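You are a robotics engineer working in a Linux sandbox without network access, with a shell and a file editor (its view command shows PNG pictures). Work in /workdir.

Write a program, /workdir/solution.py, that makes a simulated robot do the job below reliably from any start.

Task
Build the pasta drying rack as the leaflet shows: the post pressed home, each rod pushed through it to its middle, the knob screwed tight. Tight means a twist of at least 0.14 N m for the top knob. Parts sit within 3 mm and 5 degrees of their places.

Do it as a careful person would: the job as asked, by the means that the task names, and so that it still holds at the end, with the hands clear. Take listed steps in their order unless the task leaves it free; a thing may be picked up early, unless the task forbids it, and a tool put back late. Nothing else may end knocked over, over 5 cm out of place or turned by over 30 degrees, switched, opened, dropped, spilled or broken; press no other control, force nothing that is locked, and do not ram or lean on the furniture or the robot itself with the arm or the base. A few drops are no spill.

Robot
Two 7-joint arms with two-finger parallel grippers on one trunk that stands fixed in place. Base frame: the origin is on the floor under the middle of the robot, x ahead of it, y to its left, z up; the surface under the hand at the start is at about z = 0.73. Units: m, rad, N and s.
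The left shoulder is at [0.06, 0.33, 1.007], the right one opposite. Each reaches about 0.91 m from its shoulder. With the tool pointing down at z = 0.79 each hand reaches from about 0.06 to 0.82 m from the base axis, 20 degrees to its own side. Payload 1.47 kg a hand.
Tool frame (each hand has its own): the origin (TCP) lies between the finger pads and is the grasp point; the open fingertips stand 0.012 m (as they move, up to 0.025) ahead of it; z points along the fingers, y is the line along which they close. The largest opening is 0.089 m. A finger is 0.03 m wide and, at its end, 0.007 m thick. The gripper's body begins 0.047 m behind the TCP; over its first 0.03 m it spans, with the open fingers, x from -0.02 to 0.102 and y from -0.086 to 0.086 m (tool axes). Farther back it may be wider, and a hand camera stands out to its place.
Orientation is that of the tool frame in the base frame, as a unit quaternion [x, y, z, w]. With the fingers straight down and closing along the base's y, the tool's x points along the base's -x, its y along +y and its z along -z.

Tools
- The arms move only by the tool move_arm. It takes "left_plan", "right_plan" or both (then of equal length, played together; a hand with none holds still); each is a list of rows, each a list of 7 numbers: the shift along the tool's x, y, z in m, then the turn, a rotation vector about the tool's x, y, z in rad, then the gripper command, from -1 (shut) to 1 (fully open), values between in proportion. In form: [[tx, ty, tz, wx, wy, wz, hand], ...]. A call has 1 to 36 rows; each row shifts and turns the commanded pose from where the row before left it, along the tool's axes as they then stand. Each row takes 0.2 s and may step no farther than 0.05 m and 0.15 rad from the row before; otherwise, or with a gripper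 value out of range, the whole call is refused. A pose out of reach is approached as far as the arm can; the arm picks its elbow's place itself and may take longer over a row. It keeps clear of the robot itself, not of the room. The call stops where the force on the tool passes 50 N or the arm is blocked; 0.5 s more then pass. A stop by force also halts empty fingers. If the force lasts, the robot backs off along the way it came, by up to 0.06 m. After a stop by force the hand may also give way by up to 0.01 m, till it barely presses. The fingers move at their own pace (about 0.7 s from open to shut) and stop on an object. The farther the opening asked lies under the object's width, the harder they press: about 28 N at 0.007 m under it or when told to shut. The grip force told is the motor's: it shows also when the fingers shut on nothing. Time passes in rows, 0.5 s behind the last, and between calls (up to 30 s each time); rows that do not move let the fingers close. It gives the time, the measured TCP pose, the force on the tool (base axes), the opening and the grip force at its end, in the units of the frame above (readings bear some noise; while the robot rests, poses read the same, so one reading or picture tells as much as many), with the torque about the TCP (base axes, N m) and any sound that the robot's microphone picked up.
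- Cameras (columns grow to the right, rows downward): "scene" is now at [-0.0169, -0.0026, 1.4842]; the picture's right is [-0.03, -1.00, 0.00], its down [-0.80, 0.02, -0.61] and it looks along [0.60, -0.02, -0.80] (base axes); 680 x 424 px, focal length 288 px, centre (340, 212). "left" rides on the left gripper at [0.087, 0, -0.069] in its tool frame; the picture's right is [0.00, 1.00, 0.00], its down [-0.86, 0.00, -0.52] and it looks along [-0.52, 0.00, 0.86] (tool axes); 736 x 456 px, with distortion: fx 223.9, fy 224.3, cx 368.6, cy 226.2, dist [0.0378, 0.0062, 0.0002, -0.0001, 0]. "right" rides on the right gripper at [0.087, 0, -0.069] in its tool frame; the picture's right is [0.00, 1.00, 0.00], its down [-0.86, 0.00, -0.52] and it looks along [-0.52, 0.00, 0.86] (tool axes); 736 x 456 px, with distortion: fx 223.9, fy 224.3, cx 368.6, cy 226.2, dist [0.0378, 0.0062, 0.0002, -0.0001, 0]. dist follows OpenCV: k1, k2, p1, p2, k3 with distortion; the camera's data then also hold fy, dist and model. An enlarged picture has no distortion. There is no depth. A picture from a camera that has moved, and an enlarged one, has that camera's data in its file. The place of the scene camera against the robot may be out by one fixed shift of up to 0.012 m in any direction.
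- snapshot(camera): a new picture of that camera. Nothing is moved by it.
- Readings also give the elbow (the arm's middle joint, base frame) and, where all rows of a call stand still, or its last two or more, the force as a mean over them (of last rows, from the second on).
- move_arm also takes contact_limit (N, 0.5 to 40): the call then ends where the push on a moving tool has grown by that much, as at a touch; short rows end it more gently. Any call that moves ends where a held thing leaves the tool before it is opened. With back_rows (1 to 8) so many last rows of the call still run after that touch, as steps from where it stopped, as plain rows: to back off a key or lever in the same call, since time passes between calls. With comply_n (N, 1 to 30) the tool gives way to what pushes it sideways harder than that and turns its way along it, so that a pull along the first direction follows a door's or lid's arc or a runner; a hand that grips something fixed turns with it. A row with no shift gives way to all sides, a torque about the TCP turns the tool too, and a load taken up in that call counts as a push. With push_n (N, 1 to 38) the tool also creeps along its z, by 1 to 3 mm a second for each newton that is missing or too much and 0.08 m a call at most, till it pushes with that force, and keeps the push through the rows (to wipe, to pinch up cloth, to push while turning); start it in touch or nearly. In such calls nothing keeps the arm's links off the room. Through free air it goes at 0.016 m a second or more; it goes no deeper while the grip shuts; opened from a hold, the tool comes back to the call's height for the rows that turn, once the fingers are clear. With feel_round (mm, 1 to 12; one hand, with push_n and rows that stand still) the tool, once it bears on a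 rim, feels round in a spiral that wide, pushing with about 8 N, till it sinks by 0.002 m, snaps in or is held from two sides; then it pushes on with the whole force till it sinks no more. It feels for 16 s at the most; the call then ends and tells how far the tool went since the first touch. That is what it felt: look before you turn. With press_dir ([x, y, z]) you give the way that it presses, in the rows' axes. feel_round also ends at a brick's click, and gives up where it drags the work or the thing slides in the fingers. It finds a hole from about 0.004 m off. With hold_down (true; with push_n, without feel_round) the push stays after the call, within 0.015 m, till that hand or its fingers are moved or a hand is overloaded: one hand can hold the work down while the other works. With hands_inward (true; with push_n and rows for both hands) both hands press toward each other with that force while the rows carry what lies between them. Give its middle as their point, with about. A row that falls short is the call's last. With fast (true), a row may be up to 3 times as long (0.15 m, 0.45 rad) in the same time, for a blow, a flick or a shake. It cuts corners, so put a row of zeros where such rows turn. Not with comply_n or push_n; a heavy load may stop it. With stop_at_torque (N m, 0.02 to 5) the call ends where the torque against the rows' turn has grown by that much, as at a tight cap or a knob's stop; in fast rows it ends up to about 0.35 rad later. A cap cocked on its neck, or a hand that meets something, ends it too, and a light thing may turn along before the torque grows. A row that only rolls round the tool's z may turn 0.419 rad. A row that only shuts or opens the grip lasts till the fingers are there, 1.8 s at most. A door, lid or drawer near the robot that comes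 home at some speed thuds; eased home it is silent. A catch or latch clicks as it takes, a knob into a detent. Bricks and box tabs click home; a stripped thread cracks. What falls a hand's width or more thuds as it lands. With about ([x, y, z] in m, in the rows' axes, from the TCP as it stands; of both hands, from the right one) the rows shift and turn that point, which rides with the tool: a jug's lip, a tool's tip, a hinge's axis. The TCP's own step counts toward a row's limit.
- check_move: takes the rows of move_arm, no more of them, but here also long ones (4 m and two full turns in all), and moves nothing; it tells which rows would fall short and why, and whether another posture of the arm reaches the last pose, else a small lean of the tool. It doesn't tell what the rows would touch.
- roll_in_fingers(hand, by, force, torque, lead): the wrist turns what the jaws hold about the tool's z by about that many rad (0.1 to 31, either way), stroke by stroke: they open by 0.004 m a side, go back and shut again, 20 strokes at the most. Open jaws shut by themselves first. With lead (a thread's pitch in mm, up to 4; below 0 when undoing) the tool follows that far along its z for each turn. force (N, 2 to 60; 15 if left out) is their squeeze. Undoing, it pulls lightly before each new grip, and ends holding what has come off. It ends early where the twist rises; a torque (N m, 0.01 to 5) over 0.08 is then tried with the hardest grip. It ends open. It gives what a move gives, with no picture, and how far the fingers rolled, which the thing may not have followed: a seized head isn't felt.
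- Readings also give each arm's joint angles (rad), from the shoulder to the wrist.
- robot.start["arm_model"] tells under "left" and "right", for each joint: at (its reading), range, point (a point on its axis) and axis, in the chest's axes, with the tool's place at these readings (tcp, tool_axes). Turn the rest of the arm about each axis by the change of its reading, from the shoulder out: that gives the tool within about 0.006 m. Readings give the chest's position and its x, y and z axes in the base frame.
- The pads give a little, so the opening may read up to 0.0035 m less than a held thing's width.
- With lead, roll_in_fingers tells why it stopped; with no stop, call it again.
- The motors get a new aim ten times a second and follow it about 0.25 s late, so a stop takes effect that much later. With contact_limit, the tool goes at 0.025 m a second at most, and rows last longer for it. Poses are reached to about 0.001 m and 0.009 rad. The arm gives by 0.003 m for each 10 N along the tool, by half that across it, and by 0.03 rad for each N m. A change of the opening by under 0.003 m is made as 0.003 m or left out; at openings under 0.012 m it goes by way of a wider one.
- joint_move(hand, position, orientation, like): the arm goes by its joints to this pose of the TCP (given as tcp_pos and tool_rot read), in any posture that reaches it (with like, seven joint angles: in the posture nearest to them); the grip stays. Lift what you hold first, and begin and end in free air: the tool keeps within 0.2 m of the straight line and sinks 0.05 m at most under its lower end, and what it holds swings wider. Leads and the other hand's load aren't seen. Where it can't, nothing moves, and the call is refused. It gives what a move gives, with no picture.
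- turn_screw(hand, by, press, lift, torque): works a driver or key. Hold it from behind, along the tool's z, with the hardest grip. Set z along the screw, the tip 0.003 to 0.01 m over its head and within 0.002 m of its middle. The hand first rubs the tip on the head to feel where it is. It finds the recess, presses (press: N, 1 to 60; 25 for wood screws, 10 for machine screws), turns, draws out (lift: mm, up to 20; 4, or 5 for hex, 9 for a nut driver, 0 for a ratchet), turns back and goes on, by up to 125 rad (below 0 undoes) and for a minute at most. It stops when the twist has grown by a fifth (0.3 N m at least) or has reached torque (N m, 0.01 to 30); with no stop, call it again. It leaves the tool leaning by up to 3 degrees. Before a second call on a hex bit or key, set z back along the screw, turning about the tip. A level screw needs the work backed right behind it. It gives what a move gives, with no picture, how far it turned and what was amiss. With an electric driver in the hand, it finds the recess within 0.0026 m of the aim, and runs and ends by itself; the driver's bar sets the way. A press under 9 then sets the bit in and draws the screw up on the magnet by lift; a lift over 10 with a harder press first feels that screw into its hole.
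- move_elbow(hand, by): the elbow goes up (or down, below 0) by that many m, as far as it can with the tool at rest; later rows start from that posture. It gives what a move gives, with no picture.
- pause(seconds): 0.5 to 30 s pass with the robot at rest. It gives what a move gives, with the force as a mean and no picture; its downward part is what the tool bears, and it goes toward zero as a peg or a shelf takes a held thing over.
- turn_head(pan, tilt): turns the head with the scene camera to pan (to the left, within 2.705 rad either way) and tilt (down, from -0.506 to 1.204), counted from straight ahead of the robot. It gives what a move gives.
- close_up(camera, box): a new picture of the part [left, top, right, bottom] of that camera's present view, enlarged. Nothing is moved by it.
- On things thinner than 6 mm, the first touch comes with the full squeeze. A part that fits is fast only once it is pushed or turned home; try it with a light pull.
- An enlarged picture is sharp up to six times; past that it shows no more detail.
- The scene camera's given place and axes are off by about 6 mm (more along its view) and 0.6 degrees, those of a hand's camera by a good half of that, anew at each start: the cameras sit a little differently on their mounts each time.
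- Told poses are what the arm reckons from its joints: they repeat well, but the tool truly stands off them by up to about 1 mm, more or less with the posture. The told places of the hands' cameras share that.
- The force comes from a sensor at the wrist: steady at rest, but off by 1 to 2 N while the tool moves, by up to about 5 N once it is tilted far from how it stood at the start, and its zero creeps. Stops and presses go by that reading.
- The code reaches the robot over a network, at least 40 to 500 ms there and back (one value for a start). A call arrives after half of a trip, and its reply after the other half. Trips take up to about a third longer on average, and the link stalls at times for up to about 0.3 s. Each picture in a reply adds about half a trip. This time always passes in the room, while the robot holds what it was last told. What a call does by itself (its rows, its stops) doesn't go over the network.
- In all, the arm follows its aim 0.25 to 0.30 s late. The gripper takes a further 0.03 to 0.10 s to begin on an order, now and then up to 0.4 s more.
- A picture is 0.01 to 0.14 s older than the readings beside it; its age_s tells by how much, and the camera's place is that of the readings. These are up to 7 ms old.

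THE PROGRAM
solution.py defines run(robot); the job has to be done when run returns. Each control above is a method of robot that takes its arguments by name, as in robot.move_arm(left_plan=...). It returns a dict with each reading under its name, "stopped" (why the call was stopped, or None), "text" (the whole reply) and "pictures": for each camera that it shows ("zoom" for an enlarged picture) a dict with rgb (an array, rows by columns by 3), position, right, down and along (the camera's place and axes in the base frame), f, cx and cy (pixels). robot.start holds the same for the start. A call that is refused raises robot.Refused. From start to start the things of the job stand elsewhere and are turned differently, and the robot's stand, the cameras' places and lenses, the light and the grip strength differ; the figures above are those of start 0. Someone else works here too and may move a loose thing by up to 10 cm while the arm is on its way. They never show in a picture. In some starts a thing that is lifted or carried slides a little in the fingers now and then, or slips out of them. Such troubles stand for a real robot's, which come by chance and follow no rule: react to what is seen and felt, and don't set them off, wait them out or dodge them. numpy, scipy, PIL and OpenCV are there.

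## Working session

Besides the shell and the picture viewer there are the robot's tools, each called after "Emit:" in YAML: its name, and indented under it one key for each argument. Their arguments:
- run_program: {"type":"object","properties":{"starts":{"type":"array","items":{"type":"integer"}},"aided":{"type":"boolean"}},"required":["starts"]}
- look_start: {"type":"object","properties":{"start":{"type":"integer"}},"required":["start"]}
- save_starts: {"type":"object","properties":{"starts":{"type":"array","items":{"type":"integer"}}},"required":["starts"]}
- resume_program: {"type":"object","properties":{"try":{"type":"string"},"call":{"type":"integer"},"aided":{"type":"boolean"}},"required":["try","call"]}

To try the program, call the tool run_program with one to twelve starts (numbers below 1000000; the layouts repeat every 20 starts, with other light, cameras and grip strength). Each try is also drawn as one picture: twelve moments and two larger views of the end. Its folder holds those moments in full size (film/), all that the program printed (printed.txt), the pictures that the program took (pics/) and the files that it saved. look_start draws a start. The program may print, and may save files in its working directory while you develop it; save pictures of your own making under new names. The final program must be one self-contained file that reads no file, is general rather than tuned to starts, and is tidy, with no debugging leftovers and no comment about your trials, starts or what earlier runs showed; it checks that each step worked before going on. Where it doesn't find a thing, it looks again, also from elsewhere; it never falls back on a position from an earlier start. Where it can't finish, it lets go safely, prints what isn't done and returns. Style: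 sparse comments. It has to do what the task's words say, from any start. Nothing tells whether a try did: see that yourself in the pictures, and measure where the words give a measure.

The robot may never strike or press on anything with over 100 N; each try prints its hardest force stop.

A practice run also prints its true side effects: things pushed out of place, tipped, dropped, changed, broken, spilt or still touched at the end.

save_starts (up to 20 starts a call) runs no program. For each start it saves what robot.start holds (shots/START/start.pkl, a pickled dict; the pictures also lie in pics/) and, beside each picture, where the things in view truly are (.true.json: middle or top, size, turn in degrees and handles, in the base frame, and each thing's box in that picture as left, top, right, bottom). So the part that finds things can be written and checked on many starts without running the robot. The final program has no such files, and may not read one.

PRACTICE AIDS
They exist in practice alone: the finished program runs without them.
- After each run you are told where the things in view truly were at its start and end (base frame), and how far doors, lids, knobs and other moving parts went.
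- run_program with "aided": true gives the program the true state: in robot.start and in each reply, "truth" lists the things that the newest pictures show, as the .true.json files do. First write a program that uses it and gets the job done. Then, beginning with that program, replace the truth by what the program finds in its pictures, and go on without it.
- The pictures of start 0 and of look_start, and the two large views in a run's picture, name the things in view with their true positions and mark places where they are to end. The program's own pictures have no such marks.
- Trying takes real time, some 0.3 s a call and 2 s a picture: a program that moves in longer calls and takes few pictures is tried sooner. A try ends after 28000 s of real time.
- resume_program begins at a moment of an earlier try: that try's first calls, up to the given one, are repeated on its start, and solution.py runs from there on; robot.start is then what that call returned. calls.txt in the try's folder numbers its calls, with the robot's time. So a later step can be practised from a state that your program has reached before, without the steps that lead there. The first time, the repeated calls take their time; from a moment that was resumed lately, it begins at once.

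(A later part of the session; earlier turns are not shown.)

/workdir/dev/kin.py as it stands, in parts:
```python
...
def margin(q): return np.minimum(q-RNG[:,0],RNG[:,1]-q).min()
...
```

```bash
cd /workdir && cat dev/cp.py; grep -n close_up runs/038_start180/calls.txt | sed -n 1,60p | awk '{printf "%s@%s ", $1,$2}'; echo; sed -n 76,125p runs/038_start184/calls.txt | tr '\n' ';'
```

```text
import sys,glob
def pics(d):
    fs=sorted(glob.glob(d+'/pics/*_zoom.png'),key=lambda f:int(f.split('/')[-1].split('_')[0]))
    calls=[int(l.split()[0]) for l in open(d+'/calls.txt') if 'close_up' in l]
    return dict(zip(calls,fs))
if __name__=='__main__':
    P=pics(sys.argv[1]); print(' '.join(P[int(c)] for c in sys.argv[2:]))
7:7@15.2 8:8@16.2 9:9@17.3 10:10@18.4 11:11@18.8 12:12@19.9 13:13@21.0 16:16@25.9 17:17@27.0 20:20@30.6 28:28@48.0 38:38@69.8 45:45@80.7 54:54@95.7 57:57@99.8 60:60@103.8 63:63@106.5 69:69@119.9 72:72@122.6 75:75@126.6 79:79@130.5 82:82@133.6 86:86@141.8 89:89@145.0 90:90@146.1 91:91@147.2 92:92@148.3 93:93@148.7 94:94@149.7 95:95@150.8 98:98@155.7 99:99@156.8 102:102@160.0 110:110@179.6 121:121@202.9 129:129@214.8 137:137@228.5 140:140@232.5 143:143@236.5 146:146@239.1 152:152@252.4 155:155@255.1 158:158@259.1 162:162@263.0 165:165@266.2 169:169@272.8 170:170@273.6 171:171@274.7 172:172@275.0 173:173@276.1 176:176@279.0 177:177@280.1 181:181@283.5 186:186@295.4 189:189@299.4 190:190@299.7 192:192@302.0 193:193@302.4 202:202@319.3 203:203@320.6 
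76 109.9 s close_up;77 110.8 s close_up;78 111.0 s check_move;79 113.0 s move_arm;80 113.2 s close_up;81 116.8 s move_arm;82 118.6 s move_arm;83 118.7 s check_move;84 120.7 s move_arm;85 121.9 s pause;86 123.0 s pause;87 124.1 s move_arm;88 125.2 s move_arm;89 125.3 s check_move;90 128.5 s move_arm;91 128.7 s close_up;92 128.9 s close_up;93 129.9 s close_up;94 130.1 s close_up;95 131.1 s close_up;96 131.4 s check_move;97 133.9 s move_arm;98 134.0 s close_up;99 135.0 s close_up;100 135.2 s check_move;101 137.3 s move_arm;102 137.4 s close_up;103 141.0 s move_arm;104 142.9 s move_arm;105 143.0 s check_move;106 148.3 s move_arm;107 148.4 s close_up;108 150.6 s move_arm;109 151.9 s move_arm;110 152.0 s close_up;111 152.2 s close_up;112 154.2 s move_arm;113 154.3 s close_up;114 154.5 s close_up;115 156.0 s move_arm;116 158.9 s move_arm;117 161.6 s move_arm;118 164.3 s move_arm;119 165.4 s move_arm;120 165.5 s check_move;121 169.8 s move_arm;122 170.7 s joint_move;123 170.9 s close_up;124 171.9 s close_up;125 172.5 s close_up;
```

```bash
cd /workdir && cmp solution.py final_candidate_1.py
cat dev/build.sh; ls dev; sed -n 1,80p dev/x10.py; tail -n 45 runs/039_start204/calls.txt | tr '\n' ';'; ls shots | head -3; f=$(ls shots/*/pics/*.true.json | head -1); head -c 700 $f
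```

```text
#!/bin/bash
cd /workdir/dev
P="p1_base.py p1_geo.py p2_vision.py p2_shapes.py p2_search.py p3_arm.py p4_eyes.py p5_bench.py p6_job.py"
if [ "$1" = final ]; then cat $P > ../solution.py
else cat $P dbg0.py draw.py dbg1.py $2 > ../solution.py; fi
python3 -c "import ast;ast.parse(open('/workdir/solution.py').read())" && (python3 -m pyflakes ../solution.py 2>/dev/null | head)
build.sh
col.py
cp.py
d001_rods_0.jpg
d001_rods_1.jpg
d002_rods_0.jpg
d002_rods_1.jpg
d003_rods_0.jpg
d003_rods_1.jpg
d004_rods_0.jpg
d004_rods_1.jpg
d005_rods_0.jpg
d005_rods_1.jpg
d006_rods_0.jpg
d006_rods_1.jpg
d007_rods_0.jpg
d007_rods_1.jpg
d008_rods_0.jpg
d008_rods_1.jpg
d009_rods_0.jpg
d009_rods_1.jpg
d010_rods_0.jpg
d010_rods_1.jpg
d011_rods_0.jpg
d011_rods_1.jpg
d012_rods_0.jpg
d012_rods_1.jpg
d013_rods_0.jpg
d013_rods_1.jpg
d014_rods_0.jpg
d014_rods_1.jpg
d015_rods_0.jpg
d015_rods_1.jpg
d016_rods_0.jpg
d016_rods_1.jpg
d017_rods_0.jpg
d017_rods_1.jpg
d018_rods_0.jpg
d018_rods_1.jpg
d019_rods_0.jpg
d019_rods_1.jpg
d020_rods_0.jpg
d020_rods_1.jpg
d021_rods_0.jpg
d021_rods_1.jpg
d022_rods_0.jpg
d022_rods_1.jpg
d023_rods_0.jpg
d023_rods_1.jpg
d024_rods_0.jpg
d024_rods_1.jpg
d025_rods_0.jpg
d025_rods_1.jpg
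d026_rods_0.jpg
d026_rods_1.jpg
d027_rods_0.jpg
d027_rods_1.jpg
d028_rods_0.jpg
d028_rods_1.jpg
d029_rods_0.jpg
d029_rods_1.jpg
d030_rods_0.jpg
d030_rods_1.jpg
d031_rods_0.jpg
d031_rods_1.jpg
d032_rods_0.jpg
d032_rods_1.jpg
d033_rods_0.jpg
d033_rods_1.jpg
d034_rods_0.jpg
d034_rods_1.jpg
d035_rods_0.jpg
d035_rods_1.jpg
d036_rods_0.jpg
d036_rods_1.jpg
d037_rods_0.jpg
d037_rods_1.jpg
d038_rods_0.jpg
d038_rods_1.jpg
d039_rods_0.jpg
d039_rods_1.jpg
d040_rods_0.jpg
d040_rods_1.jpg
d041_rods_0.jpg
d041_rods_1.jpg
d042_rods_0.jpg
d042_rods_1.jpg
d043_rods_0.jpg
d043_rods_1.jpg
d044_rods_0.jpg
d044_rods_1.jpg
d045_rods_0.jpg
d045_rods_1.jpg
d046_rods_0.jpg
d046_rods_1.jpg
d047_rods_0.jpg
d047_rods_1.jpg
d048_rods_0.jpg
d048_rods_1.jpg
d049_rods_0.jpg
d049_rods_1.jpg
d050_rods_0.jpg
d050_rods_1.jpg
d051_rods_0.jpg
d051_rods_1.jpg
d052_rods_0.jpg
d052_rods_1.jpg
d053_rods_0.jpg
d053_rods_1.jpg
d054_rods_0.jpg
d054_rods_1.jpg
d055_rods_0.jpg
d055_rods_1.jpg
d056_rods_0.jpg
d056_rods_1.jpg
d057_rods_0.jpg
d057_rods_1.jpg
d058_rods_0.jpg
d058_rods_1.jpg
d059_rods_0.jpg
d059_rods_1.jpg
d060_rods_0.jpg
d060_rods_1.jpg
dbg0.py
dbg1.py
draw.py
ds.py
ed.py
final_candidate_a.py
final_candidate_b.py
g1.py
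g2.py
g3.py
g4.py
kin.py
lib0.py
log.txt
newslide.py
p1_base.py
p1_geo.py
p2_search.py
p2_shapes.py
p2_vision.py
p3_arm.py
p4_eyes.py
p5_bench.py
p6_job.py
qs.py
slips.py
sol021.py
t1.py
t10.py
t11.py
t12.py
t13.py
t14.py
t15.py
t16.py
t17.py
t18.py
t19.py
t2.py
t20.py
t3.py
t4.py
t5.py
t6.py
t7.py
t8.py
t9.py
x1.py
x10.py
x2.py
x3.py
x4.py
x5.py
x6.py
x7.py
x8.py
x8a.py
x9.py

# practice harness: the rod nearest the rack is passed over at first; two finished rods are pushed off centre and repaired
def _run(robot):
    job = Job(robot)
    rs = np.random.RandomState(int(abs(robot.start['left_tcp_pos'][0] * 1e4 + robot.start['pictures']['scene']['rgb'].sum())) % 100000)
    last = rs.rand() < 0.75
    print('harness: nearest rod', 'last' if last else 'passed over once')
    _spot = Bench.spot
    def spot(self, camera, shape):
        found = _spot(self, camera, shape)
        if shape is ROD and len(self.rods) < 8 and (last or not self.rods):
            found = sorted([T for T in found if abs(T[0, 2]) > 0.99], key=lambda T: norm(self.from_rack(T[:3, 3])))
            return found[1:] or found
        return found
    Bench.spot = spot
    _sightings = Bench.sightings
    def sightings(self, arm, shape):
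        if last and shape is ROD and self.last_rod is not None:
            self.last_rod = pose(0.016 * unit(self.from_rack(self.last_rod[:3, 3]))) @ self.last_rod
        return _sightings(self, arm, shape)
    Bench.sightings = sightings
    todo = [int(rs.randint(0, 3)), int(rs.randint(3, 8))]
    print('harness: shifts', todo)
    _check = Job.check_rods
    def check(self):
        while todo:
            k = todo.pop(0)
            log('  TEST SHIFT', k)
            self.recover(); self.turn_rack(k)
            arm, rod = self.left, self.rods[k]
            offset = self.rod_offset(k, FLAT)
            axis = chain(rod.frames[:2])
            self.straddle(axis @ hanging(offset), FLAT)
            zero = arm.force
            arm.grip(0)
            self.feed(pose(axis[:3, 2] * rs.choice([-0.004, 0.004])) @ arm.tcp, axis[:3, 2], zero)
            arm.grip(0.028)
            arm.go(rod.T @ rod_hold(ROD_HALF + 0.045, 0.008, FLAT), step=0.025)
            self.park(arm)
            if not todo: self.turn_rack(8)
        _check(self)
    Job.check_rods = check
    job.work()
656 1144.0 s close_up;657 1144.5 s close_up;658 1146.4 s move_arm;659 1146.6 s close_up;660 1147.1 s close_up;661 1147.5 s close_up;662 1149.4 s move_arm;663 1151.8 s move_arm;664 1153.0 s move_arm;665 1153.3 s close_up;666 1153.8 s close_up;667 1155.7 s move_arm;668 1156.0 s check_move;669 1160.0 s move_arm;670 1160.3 s close_up;671 1160.7 s close_up;672 1162.9 s move_arm;673 1163.9 s move_arm;674 1168.1 s move_arm;675 1169.3 s move_arm;676 1232.8 s roll_in_fingers;677 1294.5 s roll_in_fingers;678 1331.0 s roll_in_fingers;679 1331.4 s close_up;680 1331.8 s close_up;681 1344.2 s roll_in_fingers;682 1345.6 s pause;683 1347.2 s move_arm;684 1349.2 s move_arm;685 1349.4 s check_move;686 1353.5 s move_arm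;687 1354.6 s joint_move;688 1355.9 s pause;689 1357.1 s move_arm;690 1358.3 s move_arm;691 1358.6 s check_move;692 1361.3 s move_arm;693 1363.2 s joint_move;694 1363.5 s close_up;695 1364.3 s close_up;696 1364.7 s check_move;697 1369.5 s move_arm;698 1369.8 s close_up;699 1372.4 s check_move;700 1376.2 s move_arm;0
1
10
{"time_s": 0.0, "things": [{"name": "lower rack foot", "centre": [0.62, -0.104, 0.745], "size": [0.24, 0.046, 0.03], "yaw": -96.0, "tilt": 0, "foot_top_z": [0.73, 0.76], "box": [149, 235, 289, 271]}, {"name": "notched cross foot", "centre": [0.637, -0.467, 0.751], "size": [0.046, 0.24, 0.03], "yaw": 111.0, "tilt": 5, "foot_top_z": [0.73, 0.772], "box": [-41, 214, 97, 316]}, {"name": "drying rod", "centre": [0.59, 0.364, 0.754], "size": [0.3, 0.012, 0.012], "yaw": 0.0, "tilt": 11, "foot_top_z": [0.747, 0.761], "box": [446, 164, 489, 301]}, {"name": "drying rod", "centre": [0.59, 0.334, 0.754], "size": [0.3, 0.012, 0.012], "yaw": 0.0, "tilt": 11, "foot_top_z": [0.747, 0.761], "box": [433, 164,
```

```bash
cd /workdir && sed -n 1238,1322p solution.py; grep -n -A32 "^def slide_to_ends" solution.py; grep -n -A22 "^class Rod" solution.py
```

```text
ENTRY = 95 * DEG  # the side from which the rods go in
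FIRST_STROKE = 2 * POST_RADIUS + 0.008
PLAY, SWAY = 0.88 * MM, [0.015, 0.015, 0]  # of a rod in its hole
STEEP, FLAT = 0.2, 0.7  # how far the hand leans out from the rack at a rod
LEANS = (-0.9, 0.45)  # how far the hand can lean at the table
KNOB_HOLD = down(ENTRY - PI + 0.9)
TIGHT = 0.22  # N m, with a margin over what the task asks


def lengthwise(p, axis, up):
    """A rod's frame at p: z along axis, y as near to up as can be."""
    side = unit(np.cross(up, axis))
    return pose(p, np.column_stack([side, np.cross(axis, side), axis]))


def rod_hold(along, depth, lean):
    """The tool's pose in a rod's frame, with the hand's camera toward z."""
    R = LYING.T @ down(0, lean)
    return pose(along * EZ - depth * R[:, 2], R)


def poised(hole, held, gap):
    """The tool pose with the held rod's tip this far before the post."""
    rod = lengthwise(held[:3, 3], held[:3, 2] * np.sign(held[0, 2]), -EZ)
    return hole @ pose(EZ * (POST_RADIUS + gap + ROD_HALF)) @ inv(rod)


def hanging(offset):
    """A loose rod's pose in its hole, with its middle this far out."""
    bearing = np.clip(ROD_HALF + POST_RADIUS - offset - 0.007, 0.009, 2 * POST_RADIUS)
    return spin(EX * PLAY / bearing * (offset > POST_RADIUS)) @ pose(EZ * offset)


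class Job(Bench):
    """The leaflet's steps."""

    def foot_grasps(self, arm, T, wish=None):
        """Top grasps beside the notch, with the camera over the notch.
        A foot that has fallen over is taken past the notch, which leaves that grasp to the other hand."""
        def cost(end):
            azimuth = heading(end[:3, 0])
            turn = wrap(azimuth - arm.outward(T[:3, 3]))
            return max(abs(turn), 0 if wish is None else abs(turn + wrap(wish - azimuth, PI)))

        grasps = []
        for lean, end in product((0, -0.25), sorted((T, T @ spin(EZ * PI)), key=cost)):
            quarters = round(np.arctan2(end[2, 1], end[2, 2]) / (PI / 2))
            if quarters != -arm.sign:
                grasp = pose((0.045 if quarters else -0.045, 0, 0.02 if quarters % 2 else 0.012), down(0, lean))
                grasps.append(end @ pose(LOWER.box.mean(0), rot(EX * -quarters * PI / 2)) @ grasp)
        return grasps

    def hand_over(self, giver):
        """Passes a foot that lay on its side or back to the other hand, which takes it by its top. Gives that hand."""
        taker, shape, held = self.other(giver), giver.load.shape, giver.load.T
        held = held if held[0, 0] > 0 else held @ spin(EZ * PI)
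        grasp = pose((-0.045, 0, 0.027), down(0))
        top = toward(taker.sign * (PI - np.arccos(np.clip(-held[2, 2], -1, 1)) / 2))
        meeting = pose((0.42 - 0.2 * top[0], 0, self.table + 0.26), np.column_stack([EZ, np.cross(top, EZ), top]))
        self.park(taker)
        self.bring(giver, [[meeting @ inv(held)]])
        taker.width, T = FULL_OPENING, giver.tcp @ held
        self.travel(taker, backed(T @ grasp, 0.08), height=0.2, rest=1)
        T = taker.tcp @ self.in_hand(taker, shape, inv(taker.tcp) @ T)
        if not self.take(taker, shape, T, T @ grasp):
            raise Trouble(f"the {NAMES[shape]} could not be passed over")
        taker.source = pose([*giver.source[:2, 3], self.table + grasp[2, 3]], down(heading(giver.source[:3, 0])))
        self.let_go(giver)
        giver.move(backed(giver.aim, 0.06))
        self.park(giver)
        return taker

    def find_foot(self, shape):
        self.park(*self.arms)
        T = next(self.sightings(self.right, shape), None)
        if T is None:
            raise Trouble(f"no {NAMES[shape]} was found")
        return T

    def pick_foot(self, shape, near, wish=None):
        """Gets a foot into a hand, right side up. Gives that hand and the foot's pose in it."""
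        arm = self.left if near[1, 3] > 0.03 else self.right
        if self.pick(arm, shape, lambda T: self.foot_grasps(arm, T, wish), FULL_OPENING)[2, 2] > -0.7:
583:def slide_to_ends(views, T, reach, bodies=(), own=None):
584-    """How far along itself the rod at T has to go to cover what the views show of it."""
585-    shifts = np.arange(-reach, reach + MM / 2, MM)
586-    along = np.arange(-ROD_HALF - reach - 0.02, ROD_HALF + reach + 0.02, MM)
587-    X, score = carry(T, np.outer(along, EZ)), -np.minimum(np.abs(shifts) / (4 * MM), 1 + np.abs(shifts) / 0.03)
588-    for view in views:
589-        eye = chain(view.frames)[:3, 3]
590-        aside = np.cross(unit(X - eye), T[:3, 2])
591-        sine = np.maximum(norm(aside, axis=1), 0.1)
592-        uv, depth = view.project(X + np.array([-8.5, -4, -2, 0, 2, 4, 8.5])[:, None, None] * MM * unit(aside))
593-        rgb, pale = sample(view.rgb, uv.clip(-9, 9999)), sample(view.maps["pale"], uv[2:5].clip(-9, 9999)).mean(0)
594-        core = rgb[2:5].mean(0)
595-        contrast = lambda a, b: ramp(norm(a - b, axis=-1) / (norm(core, axis=-1) + 20), 0.03, 0.15)
596-        outlined = (contrast(rgb[0], rgb[1:3].mean(0)) + contrast(rgb[6], rgb[4:6].mean(0))) / 2
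597-        others = [body for body in (*bodies, *view.clutter) if body is not own]
598-        seen = sine * view.shows(uv[3]) * (depth[3] > 0.03) * ~hidden(X + ROD_RADIUS * unit(eye - X), eye, others)
599-        alone = ~in_line(X, eye, [body for body in others if body.shape.wood == "pale"])
600-        total = np.cumsum(seen * alone * (pale * (0.5 + 0.5 * outlined) - 0.55))
601-        step = seen * contrast(np.roll(core, 2, 0), np.roll(core, -2, 0))
602-        for side in (1, -1):
603-            end = shifts + side * ROD_HALF
604-            end += side * 0.005 * np.interp(end, along, np.sqrt(1 - sine ** 2) / sine)
605-            score += side * np.interp(end - MM / 2, along, total) + 2 * np.interp(end, along, step * np.roll(pale, 3 * side))
606-    return shifts[np.argmax(score)]
607-
608-
609-def fit_lying(views, shape, T, reach=10 * MM):
610-    """Fits a part that lies loose, from a rough pose. Gives its pose and how well it matches."""
611-    def attempt(start, span, turn):
612-        pivot = pose(shape.box.mean(0))
613-        body = Body(shape, Frame(start @ pivot, 0.012, turn), Frame(inv(pivot)))
614-        for view in views:
615-            view.frames[0].T = view.frames[0].prior.copy()
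```

```bash
cd /workdir && cat dev/dbg1.py | head -120; cat dev/dbg0.py | head -50; sed -n '/^class Eyes/,/def view/p' solution.py; sed -n '/^class Bench/,/def other/p' solution.py
```

```text
_n = [0]
_fit = fit
def fit(scenes, reach=8 * MM):
    _fit(scenes, reach); _last[:] = [scenes]
_last = [None]
def show(tag, scenes=None):
    scenes = scenes or _last[0]
    _n[0] += 1
    for k, (v, b) in enumerate(scenes):
        draw(v, b, f'd{_n[0]:03d}_{tag}_{k}.jpg')
    log(f'  d{_n[0]:03d}', tag, [[round(float(match(v, x, b)), 2) for x in (b if len(b) < 5 else b[:3] + b[-1:])] for v, b in scenes])
def _hook(cls, name, after):
    if not hasattr(cls, name): return
    f = getattr(cls, name)
    def g(self, *a, **k):
        try: r = f(self, *a, **k)
        except Trouble as e:
            log('  TROUBLE in', name, e)
            if _last[0] and name in ('in_hand', 'calibrate', 'sight', 'rod_offset', 'find_rack', 'knob_gap'): show('bad_' + name)
            raise
        after(self, r, *a, **k); return r
    setattr(cls, name, g)
def _ex(self, r, arm, shape, *a):
    log('  examine', NAMES[shape], None if r is None else (six(r[0]), middle(shape, r[0])))
def _truth(self, word, near):
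    t = self.robot.truth
    if t:
        c = [x['centre'] for x in t if word in x['name']]
        if c: return min(c, key=lambda p: norm(np.subtract(p, near)))
_hook(Job, 'examine', _ex)
_hook(Job, 'take', lambda self, r, arm, shape, T, goal: (log('  take', r, six(goal)), show('take' if r else 'bad_take')))
_hook(Job, 'pick', lambda self, r, *a, **k: log('  held', six(r)))
_hook(Job, 'travel', lambda self, r, arm, *c, **k: r and log('  choice', r, 'of', len(c)))
_hook(Job, 'park', lambda self, r, *a, **k: None)
_recognise = recognise
def recognise(view, shape, T, reach):
    r = _recognise(view, shape, T, reach)
    log('  recognise', NAMES[shape], 'far' if reach > 0.012 else 'hand', middle(shape, r[0]), 'axis', r[0][:3, 2].round(2), 'share %.2f' % r[1])
    if r[1] < 0.75 or shape is KNOB:
        _n[0] += 1; draw(view, [Body(shape, Frame(r[0]))], f'd{_n[0]:03d}_rec.jpg'); log(f'  d{_n[0]:03d}')
    return r
_routes = Mover.routes
def _rts(self, arm, goal, height):
    for way in _routes(self, arm, goal, height):
        if self.post:
            P = np.array(arm.trace(way, 0.015, 0.1))
            log('  route', arm.side, 'len %.2f' % norm(np.diff(P[:, :3, 3], axis=0), axis=1).sum(), 'top %.2f' % P[:, 2, 3].max(), 'room %.3f' % self.clearance(arm, P).min())
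        yield way
Mover.routes = _rts
_hook(Job, 'in_hand', lambda self, r, arm, shape, held, *a, **k: (log('  in hand', six(inv(held) @ r)), show('inhand')))
_hook(Job, 'sight', lambda self, r, arm, shape, held, *a, **k: (log('  sight: held moved', six(inv(held) @ r), 'rack', six(self.rack.T)), show('sight')))
_hook(Job, 'rod_offset', lambda self, r, k, *a: (log('  rod offset', k, six(self.rods[k].frames[2].T), 'at', self.rods[k].T[:3, 3], 'rack', six(self.rack.T), 'true', _truth(self, 'drying rod', self.rods[k].T[:3, 3])), show('offset')))
_hook(Job, 'fit_rods', lambda self, r, views, rods: len(rods) > 1 and (log('  all rods', np.array([x.frames[2].T[2, 3] * 1000 for x in rods]).round(1), np.round(r, 2)), show('rods')))
_hook(Job, 'knob_gap', lambda self, r: (log('  knob gap', six(self.knob.frames[2].T)), show('gap')))
_hook(Job, 'find_rack', lambda self, r: (log('  find rack', six(self.rack.T)), show('rack')))
_hook(Job, 'calibrate', lambda self, r, *a: (log('  calib', six(self.rack.T), {n: six(inv(self.eyes.nominal[n]) @ m.T) for n, m in self.eyes.mount.items()}), log('  calib', [round(float(match(v, b[0])), 2) for v, b in _last[0]])))
_hook(Job, 'mate', lambda self, r, arm, home, *a, **k: log('  mate end', six(inv(home) @ arm.tcp)))
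_hook(Arm, 'trim', lambda self, r, goal, *a, **k: log('  trim', six(inv(goal) @ self.tcp)))

_G = dict(LOWER=LOWER, CROSS=CROSS, POST=POST, ROD=ROD, KNOB=KNOB, Frame=Frame, Body=Body, Arm=Arm, Eyes=Eyes, Job=Job)
def save_job(job, path):
    class P(_pk.Pickler):
        def persistent_id(s, o):
            if o is job.robot: return 'robot'
            for k, v in _G.items():
                if o is v: return k
    with open(path, 'wb') as f: P(f, 4).dump(job)
def load_job(robot, path):
    class U(_pk.Unpickler):
        def persistent_load(s, k): return robot if k == 'robot' else _G[k]
    job = U(open(path, 'rb')).load()
    return job
_attempt = Job.attempt
def _att(self, name, *a):
    i = [s[0] for s in self.steps()].index(name)
    log(f'== step {i} {name} after call {self.robot.n} cpu {_time.process_time():.0f} wall {_time.time() - _t0:.0f}')
    save_job(self, f'ck{i:02d}.pkl')
    return _attempt(self, name, *a)
Job.attempt = _att
_t0 = _time.time()
_run = run
RESUME = None
def run(robot):
    import traceback
    try:
        robot = Spy(robot)
        if RESUME:
            job = load_job(robot, f'/workdir/runs/{RESUME[0]}/ck{RESUME[1]:02d}.pkl')
            robot.n = RESUME[2]
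            if len(RESUME) > 3: RESUME[3](job)
            else:
                _all = list(job.steps())
                for s in _all[RESUME[1]:]:
                    if not job.attempt(*s): break
        else: _run(robot)
        log(f'== end cpu {_time.process_time():.0f} wall {_time.time() - _t0:.0f}')
    except Exception:
        log(traceback.format_exc()); print(traceback.format_exc()[-600:])

import pickle as _pk, time as _time
from PIL import Image as _Image
np.set_printoptions(precision=4, suppress=True, linewidth=200)
_LOG = None
def log(*a):
    global _LOG
    if _LOG is None: _LOG = open('log.txt', 'w')
    print(*a, file=_LOG); _LOG.flush()
class Spy:
    def __init__(s, r): s.r = r; s.start = r.start; s.Refused = r.Refused; s.n = 0; s.last = r.start; s.npic = 0; s.truth = r.start.get('truth')
    def __getattr__(s, name):
        f = getattr(s.r, name)
        def call(**kw):
            s.n += 1
            try: r = f(**kw)
            except s.r.Refused as e:
                log(f'#{s.n} {name} REFUSED {e}'); raise
            if r.get('truth'): s.truth = r['truth']
            if name in ('snapshot', 'close_up'):
                s.npic += 1
                log(f"#{s.n} pic{s.npic} {kw['camera']}")
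            elif name == 'check_move':
                log(f'#{s.n} check', 'ok' if 'every row' in r['text'] else r['text'][:260].replace('\n', ' '), len(kw.get('left_plan', kw.get('right_plan'))))
            else:
                s.last = r
                hs = [h for h in ('left', 'right') if h + '_plan' in kw or kw.get('hand') == h] or ['left', 'right']
                known = ('tcp_pos','tool_rot','contact_force','mean force','wrist_torque','opening','finger_force','joint angles','elbow','chest ','head pan','joints allow')
                extra = [l for l in r['text'].split('\n') if not any(k in l.split(':')[0] for k in known) and not l.startswith('t:')]
                for h in hs:
                    o = ' '.join(f'{k}={np.round(v, 2) if k in ("press_dir", "by") else v}' for k, v in kw.items() if not k.endswith('_plan') and k not in ('position', 'orientation', 'like', 'hand'))
                    extra = [e.replace('the force on the tool changed by as much as was asked; the commanded pose now lies on the row\'s line, as far along as the tool got', 'touch') for e in extra]
                    log(f"#{s.n} t={r['t']} {name if name != 'move_arm' else ''} {h[0].upper()} n={len(kw.get(h + '_plan', []))} {o or ''} p={r[h + '_tcp_pos']} F={r.get(h + '_mean force', r[h + '_contact_force'])} T={r[h + '_wrist_torque']} op={r[h + '_opening']}/{r[h + '_finger_force']} q={[round(v, 1) for v in r[h + '_joint angles']]} ey={r[h + '_elbow'][1]:.2f} {extra or ''}")
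            return r
        return call
class Eyes:
    """The three cameras and how each sits on its mount."""

    def __init__(self, robot, arms, rods):
        self.robot, self.arms, self.rods = robot, arms, rods
        pictures = robot.start["pictures"]
        self.wide = {name: dict(pic, rgb=None, size=pic["rgb"].shape[1::-1]) for name, pic in pictures.items()}
        self.table = {name: table_colour(pic["rgb"]) for name, pic in pictures.items()}
        self.nominal = {side: inv(arm.tcp) @ camera_pose(self.wide[side]) for side, arm in arms.items()}
        self.nominal["scene"] = np.eye(4)
        self.mount = {name: Frame(T) for name, T in self.nominal.items()}

    def box(self, name, points, margin):
        """The part of the camera's picture that holds the points."""
        pic = self.wide[name]
        size = np.array(pic["size"], float)
        if points is None:
            return [0.0, 0.0, *map(float, size)]
        stance = self.arms[name].tcp if name in self.arms else camera_pose(pic)
        c = carry(inv(stance @ self.mount[name].T), points)
        depth = np.maximum(c[:, 2:], 0.02)
        spots = np.concatenate([c[:, :2] + s * margin for s in (1, -1)]) / np.tile(depth, (2, 1))
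        r2 = np.minimum(np.sum(spots ** 2, 1, keepdims=True), 4)
        k1, k2 = pic.get("dist", (0, 0))[:2]
        uv = np.clip(spots * (1 + k1 * r2 + k2 * r2 ** 2) * pic["f"] + [pic["cx"], pic["cy"]], 0, size)
        extent = size * np.clip((np.ptp(uv, axis=0) / size).max(), 1 / 6, 1)
        corner = np.clip((uv.min(0) + uv.max(0) - extent) / 2, 0, size - extent)
        return [float(v) for v in (*corner, *(corner + extent))]

    def view(self, name, points=None, margin=0.012):
class Bench(Mover):
    """Finding, taking and measuring parts."""

    def __init__(self, robot):
        super().__init__(robot)
        self.eyes = Eyes(robot, {arm.side: arm for arm in self.arms}, self.rods)
        self.last_rod = None

    def table_view(self):
        area = [(x, y, self.table) for x in (0.25, 0.85) for y in (-0.7, 0.7)]
        return self.eyes.view("scene", np.array(area))

    def bare_spots(self, radius, own=None):
        """Places on the table and how much bare wood lies round each, the part own aside."""
        view = self.table_view()
        wood, dark, pale = (overhead(view, name, self.table) for name in ("wood", "dark", "pale"))
        bare, cells = wood - dark - pale > 0.4, at_height(self.table)
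        if own:
            local = np.abs(carry(inv(own.T), cells) - own.shape.box.mean(0))
            bare |= np.all(local < np.ptp(own.shape.box, axis=0) / 2 + 0.04, axis=2) & (wood > 0.3)
        room = cv2.distanceTransform(cv2.medianBlur(bare.astype(np.uint8), 5), cv2.DIST_L2, 5) * CELL
        return cells.reshape(-1, 3), np.minimum(room.ravel(), radius)

    def spot(self, camera, shape):
        """Rough poses of the loose parts of a shape that a camera shows within reach, the likeliest first.
        Of the rods, any that lie across the others come first, then those near the rack."""
        view = self.table_view() if camera == "scene" else self.eyes.view(camera)
        found = [T for T in guesses(view, shape, self.table, known=self.parts)
                 if min(norm((middle(shape, T) - arm.shoulder)[:2]) for arm in self.arms) < 0.78]
        if shape is ROD:
            in_line_with_rest = lambda T: np.median([norm(np.cross(T[:3, 2], U[:3, 2])) for U in found]) < 0.06
            found = sorted(found, key=lambda T: (in_line_with_rest(T), norm(self.from_rack(T[:3, 3]))))
        rated = []
        for T in found:
            if sum(share > GOOD_MATCH for _, share in rated) < 3:
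                rated.append(recognise(self.eyes.view(camera, corners(shape, T), 0.04), shape, T, 15 * MM))
        rated.sort(key=lambda item: -min(item[1], GOOD_MATCH if shape is ROD else 1))
        return [T for T, share in rated if share > 0.3]

    def sightings(self, arm, shape):
        """Rough poses of loose parts of a shape: by the head first, then by the hand from several places."""
        if shape is ROD and self.last_rod is not None:  # its neighbour on the rack's side has to go before the rack overhangs it
            yield pose(-0.008 * unit(self.from_rack(self.last_rod[:3, 3]))) @ self.last_rod
        self.park(arm)
        yield from self.spot("scene", shape)
        for x, y in ((0.4, 0.38), (0.52, 0.5), (0.28, 0.25)):
            with suppress(OutOfReach):
                self.travel(arm, pose((x, y * arm.sign, self.table + 0.34), down(0, -0.45)), height=0.34, rest=1)
            yield from self.spot(arm.side, shape)

    def viewpoints(self, arm, shape, T, azimuth):
        centre, distance = middle(shape, T), 0.19 + np.ptp(shape.box, axis=0).max() / 3
        best = 0.1 if shape is KNOB else -0.3
        angles = sorted(product(np.arange(-3, 5) * PI / 4, (-0.3, 0.1, 0.5, -0.7)), key=lambda a: abs(a[0]) + 3 * abs(a[1] - best))
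        poses = (self.eyes.stand(arm, centre, azimuth + turn, lean, distance) for turn, lean in angles)
        return [view for view in poses if self.suits(arm, view)][:8]

    def examine(self, arm, shape, T, grasps):
        """Looks at a sighting from above. Gives the part's pose and the view, or None."""
        long = np.argmax(np.ptp(shape.box, axis=0))
        for _ in range(3):
            centre, axis = middle(shape, T), T[:3, long] * (shape is not KNOB)
            self.travel(arm, *self.viewpoints(arm, shape, T, heading(grasps(T)[0][:3, 0])), rest=1)
            near = guesses(self.eyes.view(arm.side, corners(shape, T), 0.12), shape, self.table, centre, self.parts)
            for T in sorted(near, key=lambda T: norm(middle(shape, T) - centre) + 0.2 * norm(np.cross(axis, T[:3, long])))[:3]:
                view = self.eyes.view(arm.side, corners(shape, T), 0.025)
                T, share = recognise(view, shape, T, 10 * MM)
                if share > GOOD_MATCH:
                    break
            else:
                return None
            if norm(middle(shape, T) - centre) < 0.045:
                return T, view
        return None

    def close_in(self, arm, T, grasps, onward):
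        """Goes to just before the first grasp from which the part at T can be taken on. Gives that grasp."""
        grasps = [G for G in grasps if self.suits(arm, G, backed(G, 0.07))][:8]
        choices = [[backed(G, 0.07), G] + (then and self.route(arm, G, then[0], self.carrying_height(then[0])) + then[1:])
                   for G in grasps for then in onward(inv(G) @ T)]
        return choices[self.travel(arm, *choices, height=0.07, rest=1)][1]

    def draw_aside(self, arm, force, torque):
        """Draws a part away from what one finger has met beside it; force and torque are the readings in free air."""
        arm.press([arm.aim] * 4, 8)
        across, along = arm.tcp[:3, 1], arm.tcp[:3, 0]
        away = toward(heading(across)) * np.sign((arm.torque - torque) @ along + 0.04 * (arm.force - force) @ across)
        arm.move(raised(arm.aim, 0.002))
        arm.grip(0)
        arm.press([arm.aim] * 5 + arm.trace([pose(0.035 * away) @ arm.aim], 0.0025, 0.1), 8)

    def take(self, arm, shape, T, goal):
        """Goes forward to goal and grips the part at T. Gives whether it is between the fingers."""
        opening, width = arm.width, np.ptp(shape.box, axis=0)[np.argmax(np.abs(goal[:3, 1] @ T[:3, :3]))]
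        stopped = arm.move(backed(goal, 0.05), backed(goal, 0.006 * (shape is ROD)), step=0.02, contact_limit=6)
        if stopped:
            arm.move(backed(arm.aim, 0.015))
< truncated lines 262-619 >
...lds in (((0, STEEP, 0), (-0.025, STEEP, 0), (0.045, STEEP, 0)),
                      ((0.09, STEEP, 0), (0.045, LEANS[1], 0), (0.1, LEANS[1], 0)),
                      tuple(product((0, 0.045), [STEEP], (0.2, -0.2, 0.35, -0.35)))):
            for back, (along, lean, side) in product((outward, -outward), holds):
                depth = fingertip(0.019) - (below - 0.015 * (np.sin(lean) + abs(side))) / np.cos(lean)
                grasps.append(lengthwise(T[:3, 3], back, EZ) @ spin(EZ * side) @ rod_hold(along, depth, lean))
        return grasps

    def feed(self, goal, axis, zero):
        """Slides the held rod along axis till the tool is abreast of goal, giving way to side loads."""
        arm, ease, stops = self.left, np.zeros(3), 0
        for _ in range(12):
            rest = (goal[:3, 3] - arm.tcp[:3, 3]) @ axis
            if abs(rest) < 0.6 * MM or stops > 4 or arm.opening < 0.008:
                return
            way, start = axis * np.sign(rest), pose(ease) @ arm.aim
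            end = pose(way * np.clip(abs(rest) - ease @ way, 1.2 * MM, 0.05)) @ start
            stopped = bool(arm.move(start, end, step=0.0025, contact_limit=3, rest=3))
            stops += stopped
            side = np.cross(way, np.cross(arm.force - zero, way))
            ease = unit(side) * (0.5 + 0.3 * min(norm(side), 4)) * MM * (norm(side) > 0.8) - way * 0.002 * stopped

    def enter_rod(self, k):
        """Brings a rod and pushes its tip through hole k."""
        arm, (height, angle) = self.left, HOLES[k]
        entry = lengthwise(carry(self.post.T, height * EZ), toward(ENTRY), EZ)
        onward = lambda held: [[raised(poised(entry, held, 0.06), 0.03), poised(entry, held, -FIRST_STROKE)]]
        held = self.pick(arm, ROD, self.rod_grasps, 0.019, onward)
        lay, self.last_rod = arm.tcp @ held, None
        arm.go(raised(arm.aim, 0.02), step=0.01)
        self.bring(arm, onward(held))
        self.turn_rack(k)
        facing_entry = np.sign(self.post.T[:3, :3] @ toward(angle) @ toward(ENTRY))
        hole = self.post.frames[1].T @ lengthwise(height * EZ, toward(angle) * facing_entry, EZ)
        for _ in range(3):
            for gap in (0.025, 0.008):
                arm.go(poised(self.rack.T @ hole, held, gap), step=0.01, rest=2, contact_limit=5)
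                mouth = carry(self.rack.T @ hole, POST_RADIUS * EZ)
                views = [self.eyes.view(arm.side), self.eyes.view(arm.side, np.array([mouth, arm.tcp[:3, 3]]), 0.03),
                         self.eyes.view("scene", np.vstack([self.rack_points(), corners(ROD, arm.tcp @ held)]))]
                held = self.sight(arm, ROD, held, views)
            axis = self.rack.T @ hole
            arm.trim(poised(axis, held, 0.004))
            self.feed(poised(axis, held, -FIRST_STROKE), axis[:3, 2], arm.force)
            offset = (inv(axis) @ arm.tcp @ held)[2, 3]
            if offset < ROD_HALF + (-0.012 if arm.opening > 0.008 else 0.012):
                arm.load, self.last_rod = None, lay
                self.rods[k] = Body(ROD, self.rack, Frame(hole), Frame(hanging(offset)))
                return
            if arm.opening < 0.008:
                raise Trouble("the rod has slipped")
            arm.move(poised(axis, held, 0.025), step=0.003, contact_limit=15)
        raise Trouble("the rod would not go into its hole")

    def fit_rods(self, views, rods):
        """Measures rods in their holes. Gives how well each matches."""
        for reach in (4 * MM, 10 * MM):
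            for rod in rods:
                seat, slide = rod.frames[2], slide_to_ends(views, rod.T, 0.06, self.built, rod)
                if abs(slide) > 2.5 * MM:
                    seat.T = hanging(seat.T[2, 3] + slide)
                seat.restart([0.0003, 0.0003, 0.005], SWAY)
            self.measure(views, rods, reach)
            for rod in rods:
                rod.frames[2].restart()
            shares = [max(match(view, rod, self.built) for view in views) for rod in rods]
            if min(shares) > GOOD_MATCH:
                break
        return shares

    def rod_offset(self, k, lean):
        """Looks down on the end of rod k. Gives how far its middle stands out of the post, toward the left hand."""
        arm, rod, flip = self.left, self.rods[k], spin(EY * PI)
        if rod.T[:3, 2] @ toward(ENTRY) < 0:
            rod.frames[1].T, rod.frames[2].T = rod.frames[1].T @ flip, flip @ rod.frames[2].T @ flip
        end, clear = carry(rod.T, ROD_HALF * EZ), rod.T @ rod_hold(ROD_HALF + 0.045, 0.008, lean)
        above = pose(end + 0.08 * EZ, rot(EZ * 0.35)) @ pose(-end) @ clear
        if arm.miss(clear)[0] < 0.25 and norm(carry(inv(rod.T), arm.aim[:3, 3])[:2]) < 0.035:
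            arm.grip(0.028)
            arm.go(clear, above, step=0.025, rest=1)
        else:
            arm.width = 0.028
            self.travel(arm, [above, clear, rod.T @ rod_hold(ROD_HALF - 0.025, 0.008, lean)], height=0.3, rest=1)
        area = np.vstack([self.rack_points(), corners(ROD, rod.T)])
        share, = self.fit_rods([self.eyes.view(arm.side), self.eyes.view("scene", area, 0.03)], [rod])
        if share < 0.3:
            del self.rods[k]
        if share < GOOD_MATCH:
            raise Trouble("the rod is not where it was left")
        return rod.frames[2].T[2, 3]

    def straddle(self, T, lean):
        """Brings the open left fingers onto the end of the rod at T."""
        self.left.go(T @ rod_hold(ROD_HALF + 0.045, 0.008, lean), step=0.025)
        self.left.go(T @ rod_hold(ROD_HALF - 0.025, 0.008, lean), step=0.02, rest=3, contact_limit=6)

    def centre_rod(self, k):
        """Takes rod k by its end and pushes it to its middle."""
        arm, rod = self.left, self.rods[k]
        lean = STEEP if k == max(self.rods) else FLAT
        for _ in range(6):
            offset = self.rod_offset(k, lean)
            if abs(offset) < 1.4 * MM:
                return
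            axis = chain(rod.frames[:2])
            self.straddle(axis @ hanging(offset), lean)
            zero, held = arm.force, inv(arm.tcp) @ axis @ hanging(offset)
            held[1, 3] -= carry(held, (ROD_HALF - 0.025) * EZ)[1]
            if abs(arm.grip(0) - 2 * ROD_RADIUS) > 0.003:
                continue
            if offset > 2 * POST_RADIUS:
                arm.go(raised(axis @ pose(EZ * offset) @ inv(held), 0.001), step=0.002, rest=3)
            self.feed(axis @ inv(held), axis[:3, 2], zero)
            rod.frames[2].T = hanging((inv(axis) @ arm.tcp @ held)[2, 3])
        raise Trouble("the rod would not go to its middle")

    def set_rod(self, k):
        """A rod that has to be searched for is fetched before the right hand takes the post, as that arm hides the table."""
        if k in self.rods or self.last_rod is not None:
            self.turn_rack(k)
        if k not in self.rods:
            self.enter_rod(k)
        self.centre_rod(k)

    def check_rods(self):
        """Looks all rods over, and centres again any that have shifted."""
        arm, rods = self.left, dict(self.rods)
        self.recover()
        self.find_rack()
        area = np.vstack([corners(body.shape, body.T) for body in self.parts])
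        views = [self.eyes.view("scene", area)]
        arm.width = 0.01
        self.travel(arm, *(self.eyes.stand(arm, carry(self.post.T, 0.2 * EZ), ENTRY + turn, 0.6, 0.38) for turn in (0, 0.4)), height=0.3, rest=1)
        views.append(self.eyes.view(arm.side, area))
        for rod in rods.values():
            rod.frames[2].restart(0, SWAY)
        self.measure(views, rods.values())
        shares = self.fit_rods(views, rods.values())
        self.park(arm)
        good = [k for k, share in zip(rods, shares) if share > 0.4 and abs(rods[k].frames[2].T[2, 3]) < 2.2 * MM]
        strays = [k for k in range(len(HOLES)) if k not in good]
        for k in strays:
            self.set_rod(k)
            self.park(arm)
        if strays:
            self.turn_rack(len(HOLES) - 1)
            self.recover()

    def knob_grasps(self, T):
        """Grasps from above; those come first that leave the knob most nearly in line with the fingers."""
        centre, up = middle(KNOB, T), T[:3, 2] if T[2, 2] < 0.998 else EZ
        natural = self.right.outward(centre)
        rated = []
        for azimuth in (*(natural + np.arange(-4, 5) * 0.45), heading(up), heading(up) + PI):
            slant = np.clip(np.arctan2(up @ toward(azimuth), up[2]), *LEANS)
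            for lean, side in product({slant, 0, 0.25, -0.25, -0.5, *LEANS}, (0, 0.3, -0.3)):
                R = down(azimuth, lean) @ rot(EX * side)
                skew = norm(between(up, -R[:, 2]))
                cost = (skew > 0.07) + skew + 0.3 * abs(wrap(azimuth - natural)) + 0.2 * abs(lean) + abs(side)
                if abs(up @ R[:, 1]) < 0.45:
                    rated.append((cost, pose(centre + 0.005 * EZ - 0.01 * R[:, 2], R)))
        return [grasp for _, grasp in sorted(rated, key=lambda item: item[0])]

    def fetch_knob(self):
        """Gets the knob into the right hand, in line with the fingers and with the wrist bent the usual way.
        Failing that, stands it on bare wood and takes it anew."""
        arm = self.right
        self.park(*self.arms)
        cells, room = self.bare_spots(0.08)
        reach = norm((cells - arm.shoulder)[:, :2], axis=1)
        room -= np.maximum(0.3 - norm(self.from_rack(cells), axis=1), 0) + np.maximum(np.abs(reach - 0.45) - 0.15, 0)
        for _ in range(5):
            held = self.pick(arm, KNOB, self.knob_grasps, 0.049)
            if held[2, 2] < -0.997 and arm.joints[5] > 0:
                return held
            spot = cells[np.argmax(room - 0.05 * norm(cells - arm.tcp[:3, 3], axis=1))]
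            lean = np.clip(np.arctan2(-held[0, 2], -held[2, 2]), *LEANS)
            turns = [down(arm.outward(spot) + turn, lean) for turn in (0, -0.8, 0.8, -1.6, 1.6)]
            goals = [pose(spot + KNOB_RADIUS * EZ - R @ middle(KNOB, held), R) for R in turns]
            self.put_down(arm, *sorted(goals, key=lambda goal: not self.suits(arm, goal, backed(goal, 0.06))))
        raise Trouble("the knob will not stand upright")

    def knob_area(self):
        return self.post_top() + np.array(list(product((-0.03, 0.03), (-0.03, 0.03), (-0.08, 0.06))))

    def set_knob(self):
        """Brings the knob and leaves it on its stud."""
        arm = self.right
        held = self.fetch_knob()

        def holding(height):
            R = rot(between(KNOB_HOLD @ held[:3, 2], EZ)) @ KNOB_HOLD
            return pose(self.post_top() + height * EZ - R @ held[:3, 3], R)

        beside = self.rack.T[:3, 3] + 0.25 * unit(self.from_rack(arm.aim[:3, 3])) + 0.08 * EZ
        with suppress(OutOfReach):  # it would roll far if it fell, so it is only lifted next to the rack
            self.travel(arm, pose(beside, arm.aim[:3, :3]), height=0.08, step=0.025)
        self.bring(arm, [[holding(0.035), holding(0.0)]])
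        held = self.in_hand(arm, KNOB, held)
        for _ in range(3):
            for height in (0.022, 0.017):
                if held[2, 2] > -np.cos(12 * DEG):
                    raise Trouble("the knob has tilted in the fingers")
                arm.trim(holding(height))
                views = [self.from_side(self.post_top(), self.knob_area()), self.eyes.view("scene", self.knob_area()),
                         self.eyes.view("scene", self.rack_points())]
                held = self.sight(arm, KNOB, held, views)
            arm.trim(holding(0.015))
            arm.move(holding(0.0), step=0.0015, contact_limit=3)
            gap = (arm.tcp @ held)[2, 3] - self.post_top()[2]
            if gap < STUD_HEIGHT - 2.5 * MM:
                arm.grip(0.048)
                arm.load = None
                self.knob = Body(KNOB, self.rack, Frame(pose(EZ * (FOOT[2] + POST_HEIGHT))), Frame(pose(EZ * gap)))
                return
        raise Trouble("the knob would not go onto its stud")

    def knob_gap(self):
        """Measures how far the knob stands above the post."""
        views = [self.eyes.view("scene", self.knob_area()), self.eyes.view("scene", self.rack_points())]
        seat = self.knob.frames[2].restart([0.0003, 0.0003, 0.005], [0.03, 0.03, 0])
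        self.measure(views, [self.knob], 6 * MM)
        seat.restart()
        if match(views[0], self.knob, self.built) < 0.45:
            self.knob = None
            raise Trouble("the knob is not on the post")
        return seat.T[2, 3]

    def screw_knob(self):
        """Screws the knob down and tight, while the left fingers keep the top rod from swinging round."""
        arm, top = self.right, len(HOLES) - 1
        if self.knob is None:
            self.set_knob()
        gap = self.knob_gap()
        goal = pose(self.post_top() + (gap + KNOB_HEIGHT - 0.001) * EZ, KNOB_HOLD)
        if arm.miss(goal)[0] > 0.01:
            arm.width = 0.06
            self.travel(arm, [raised(goal, 0.035), goal], height=0.39)
        arm.trim(goal)
        self.rod_offset(top, FLAT)
        self.straddle(self.rods[top].T, FLAT)
        self.left.grip(0.017)
        stiff = any(arm.roll(5 * PI, 0.1) for _ in range(4))
        self.knob.frames[2].T = pose(EZ * (arm.tcp[2, 3] - goal[2, 3] + gap))
        if self.knob_gap() > 2.5 * MM:
            if stiff:
                arm.roll(-5 * PI, 0.3)
            raise Trouble("the knob did not run down its thread")
        if not any(arm.roll(1.0, torque) for torque in (TIGHT, TIGHT, 0.8 * TIGHT)):
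            raise Trouble("the knob did not come tight")

    def steps(self):
        yield "lay the lower foot", self.set_lower_foot, ()
        yield "fit the cross foot", self.set_cross_foot, ()
        yield "stand the post in the feet", self.set_post, ()
        yield "press the post home", self.press_post, ()
        for k in range(len(HOLES)):
            yield f"rod {k + 1}", self.set_rod, (k,)
        yield "check the rods", self.check_rods, ()
        yield "check the post", self.press_post, ()
        yield "screw the knob tight", self.screw_knob, ()
        yield "look the rack over", self.check_rods, ()

    def attempt(self, name, step, arguments):
        for again in range(7):
            try:
                if again:
                    self.recover()
                if again and self.rack:
                    self.find_rack()
                step(*arguments)
                return True
            except (Trouble, self.robot.Refused) as trouble:
                print(f"{name}: {trouble}")
        return False

    def work(self):
        steps = list(self.steps())
        while steps and self.attempt(*steps[0]):
            steps.pop(0)
        if not steps:
            print("the rack is built")
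            return
        for arm in self.arms:
            with suppress(Trouble, self.robot.Refused):
                self.free(arm)
                self.park(arm)
        print("not done:", ", ".join(name for name, _, _ in steps))


def run(robot):
    Job(robot).work()
```

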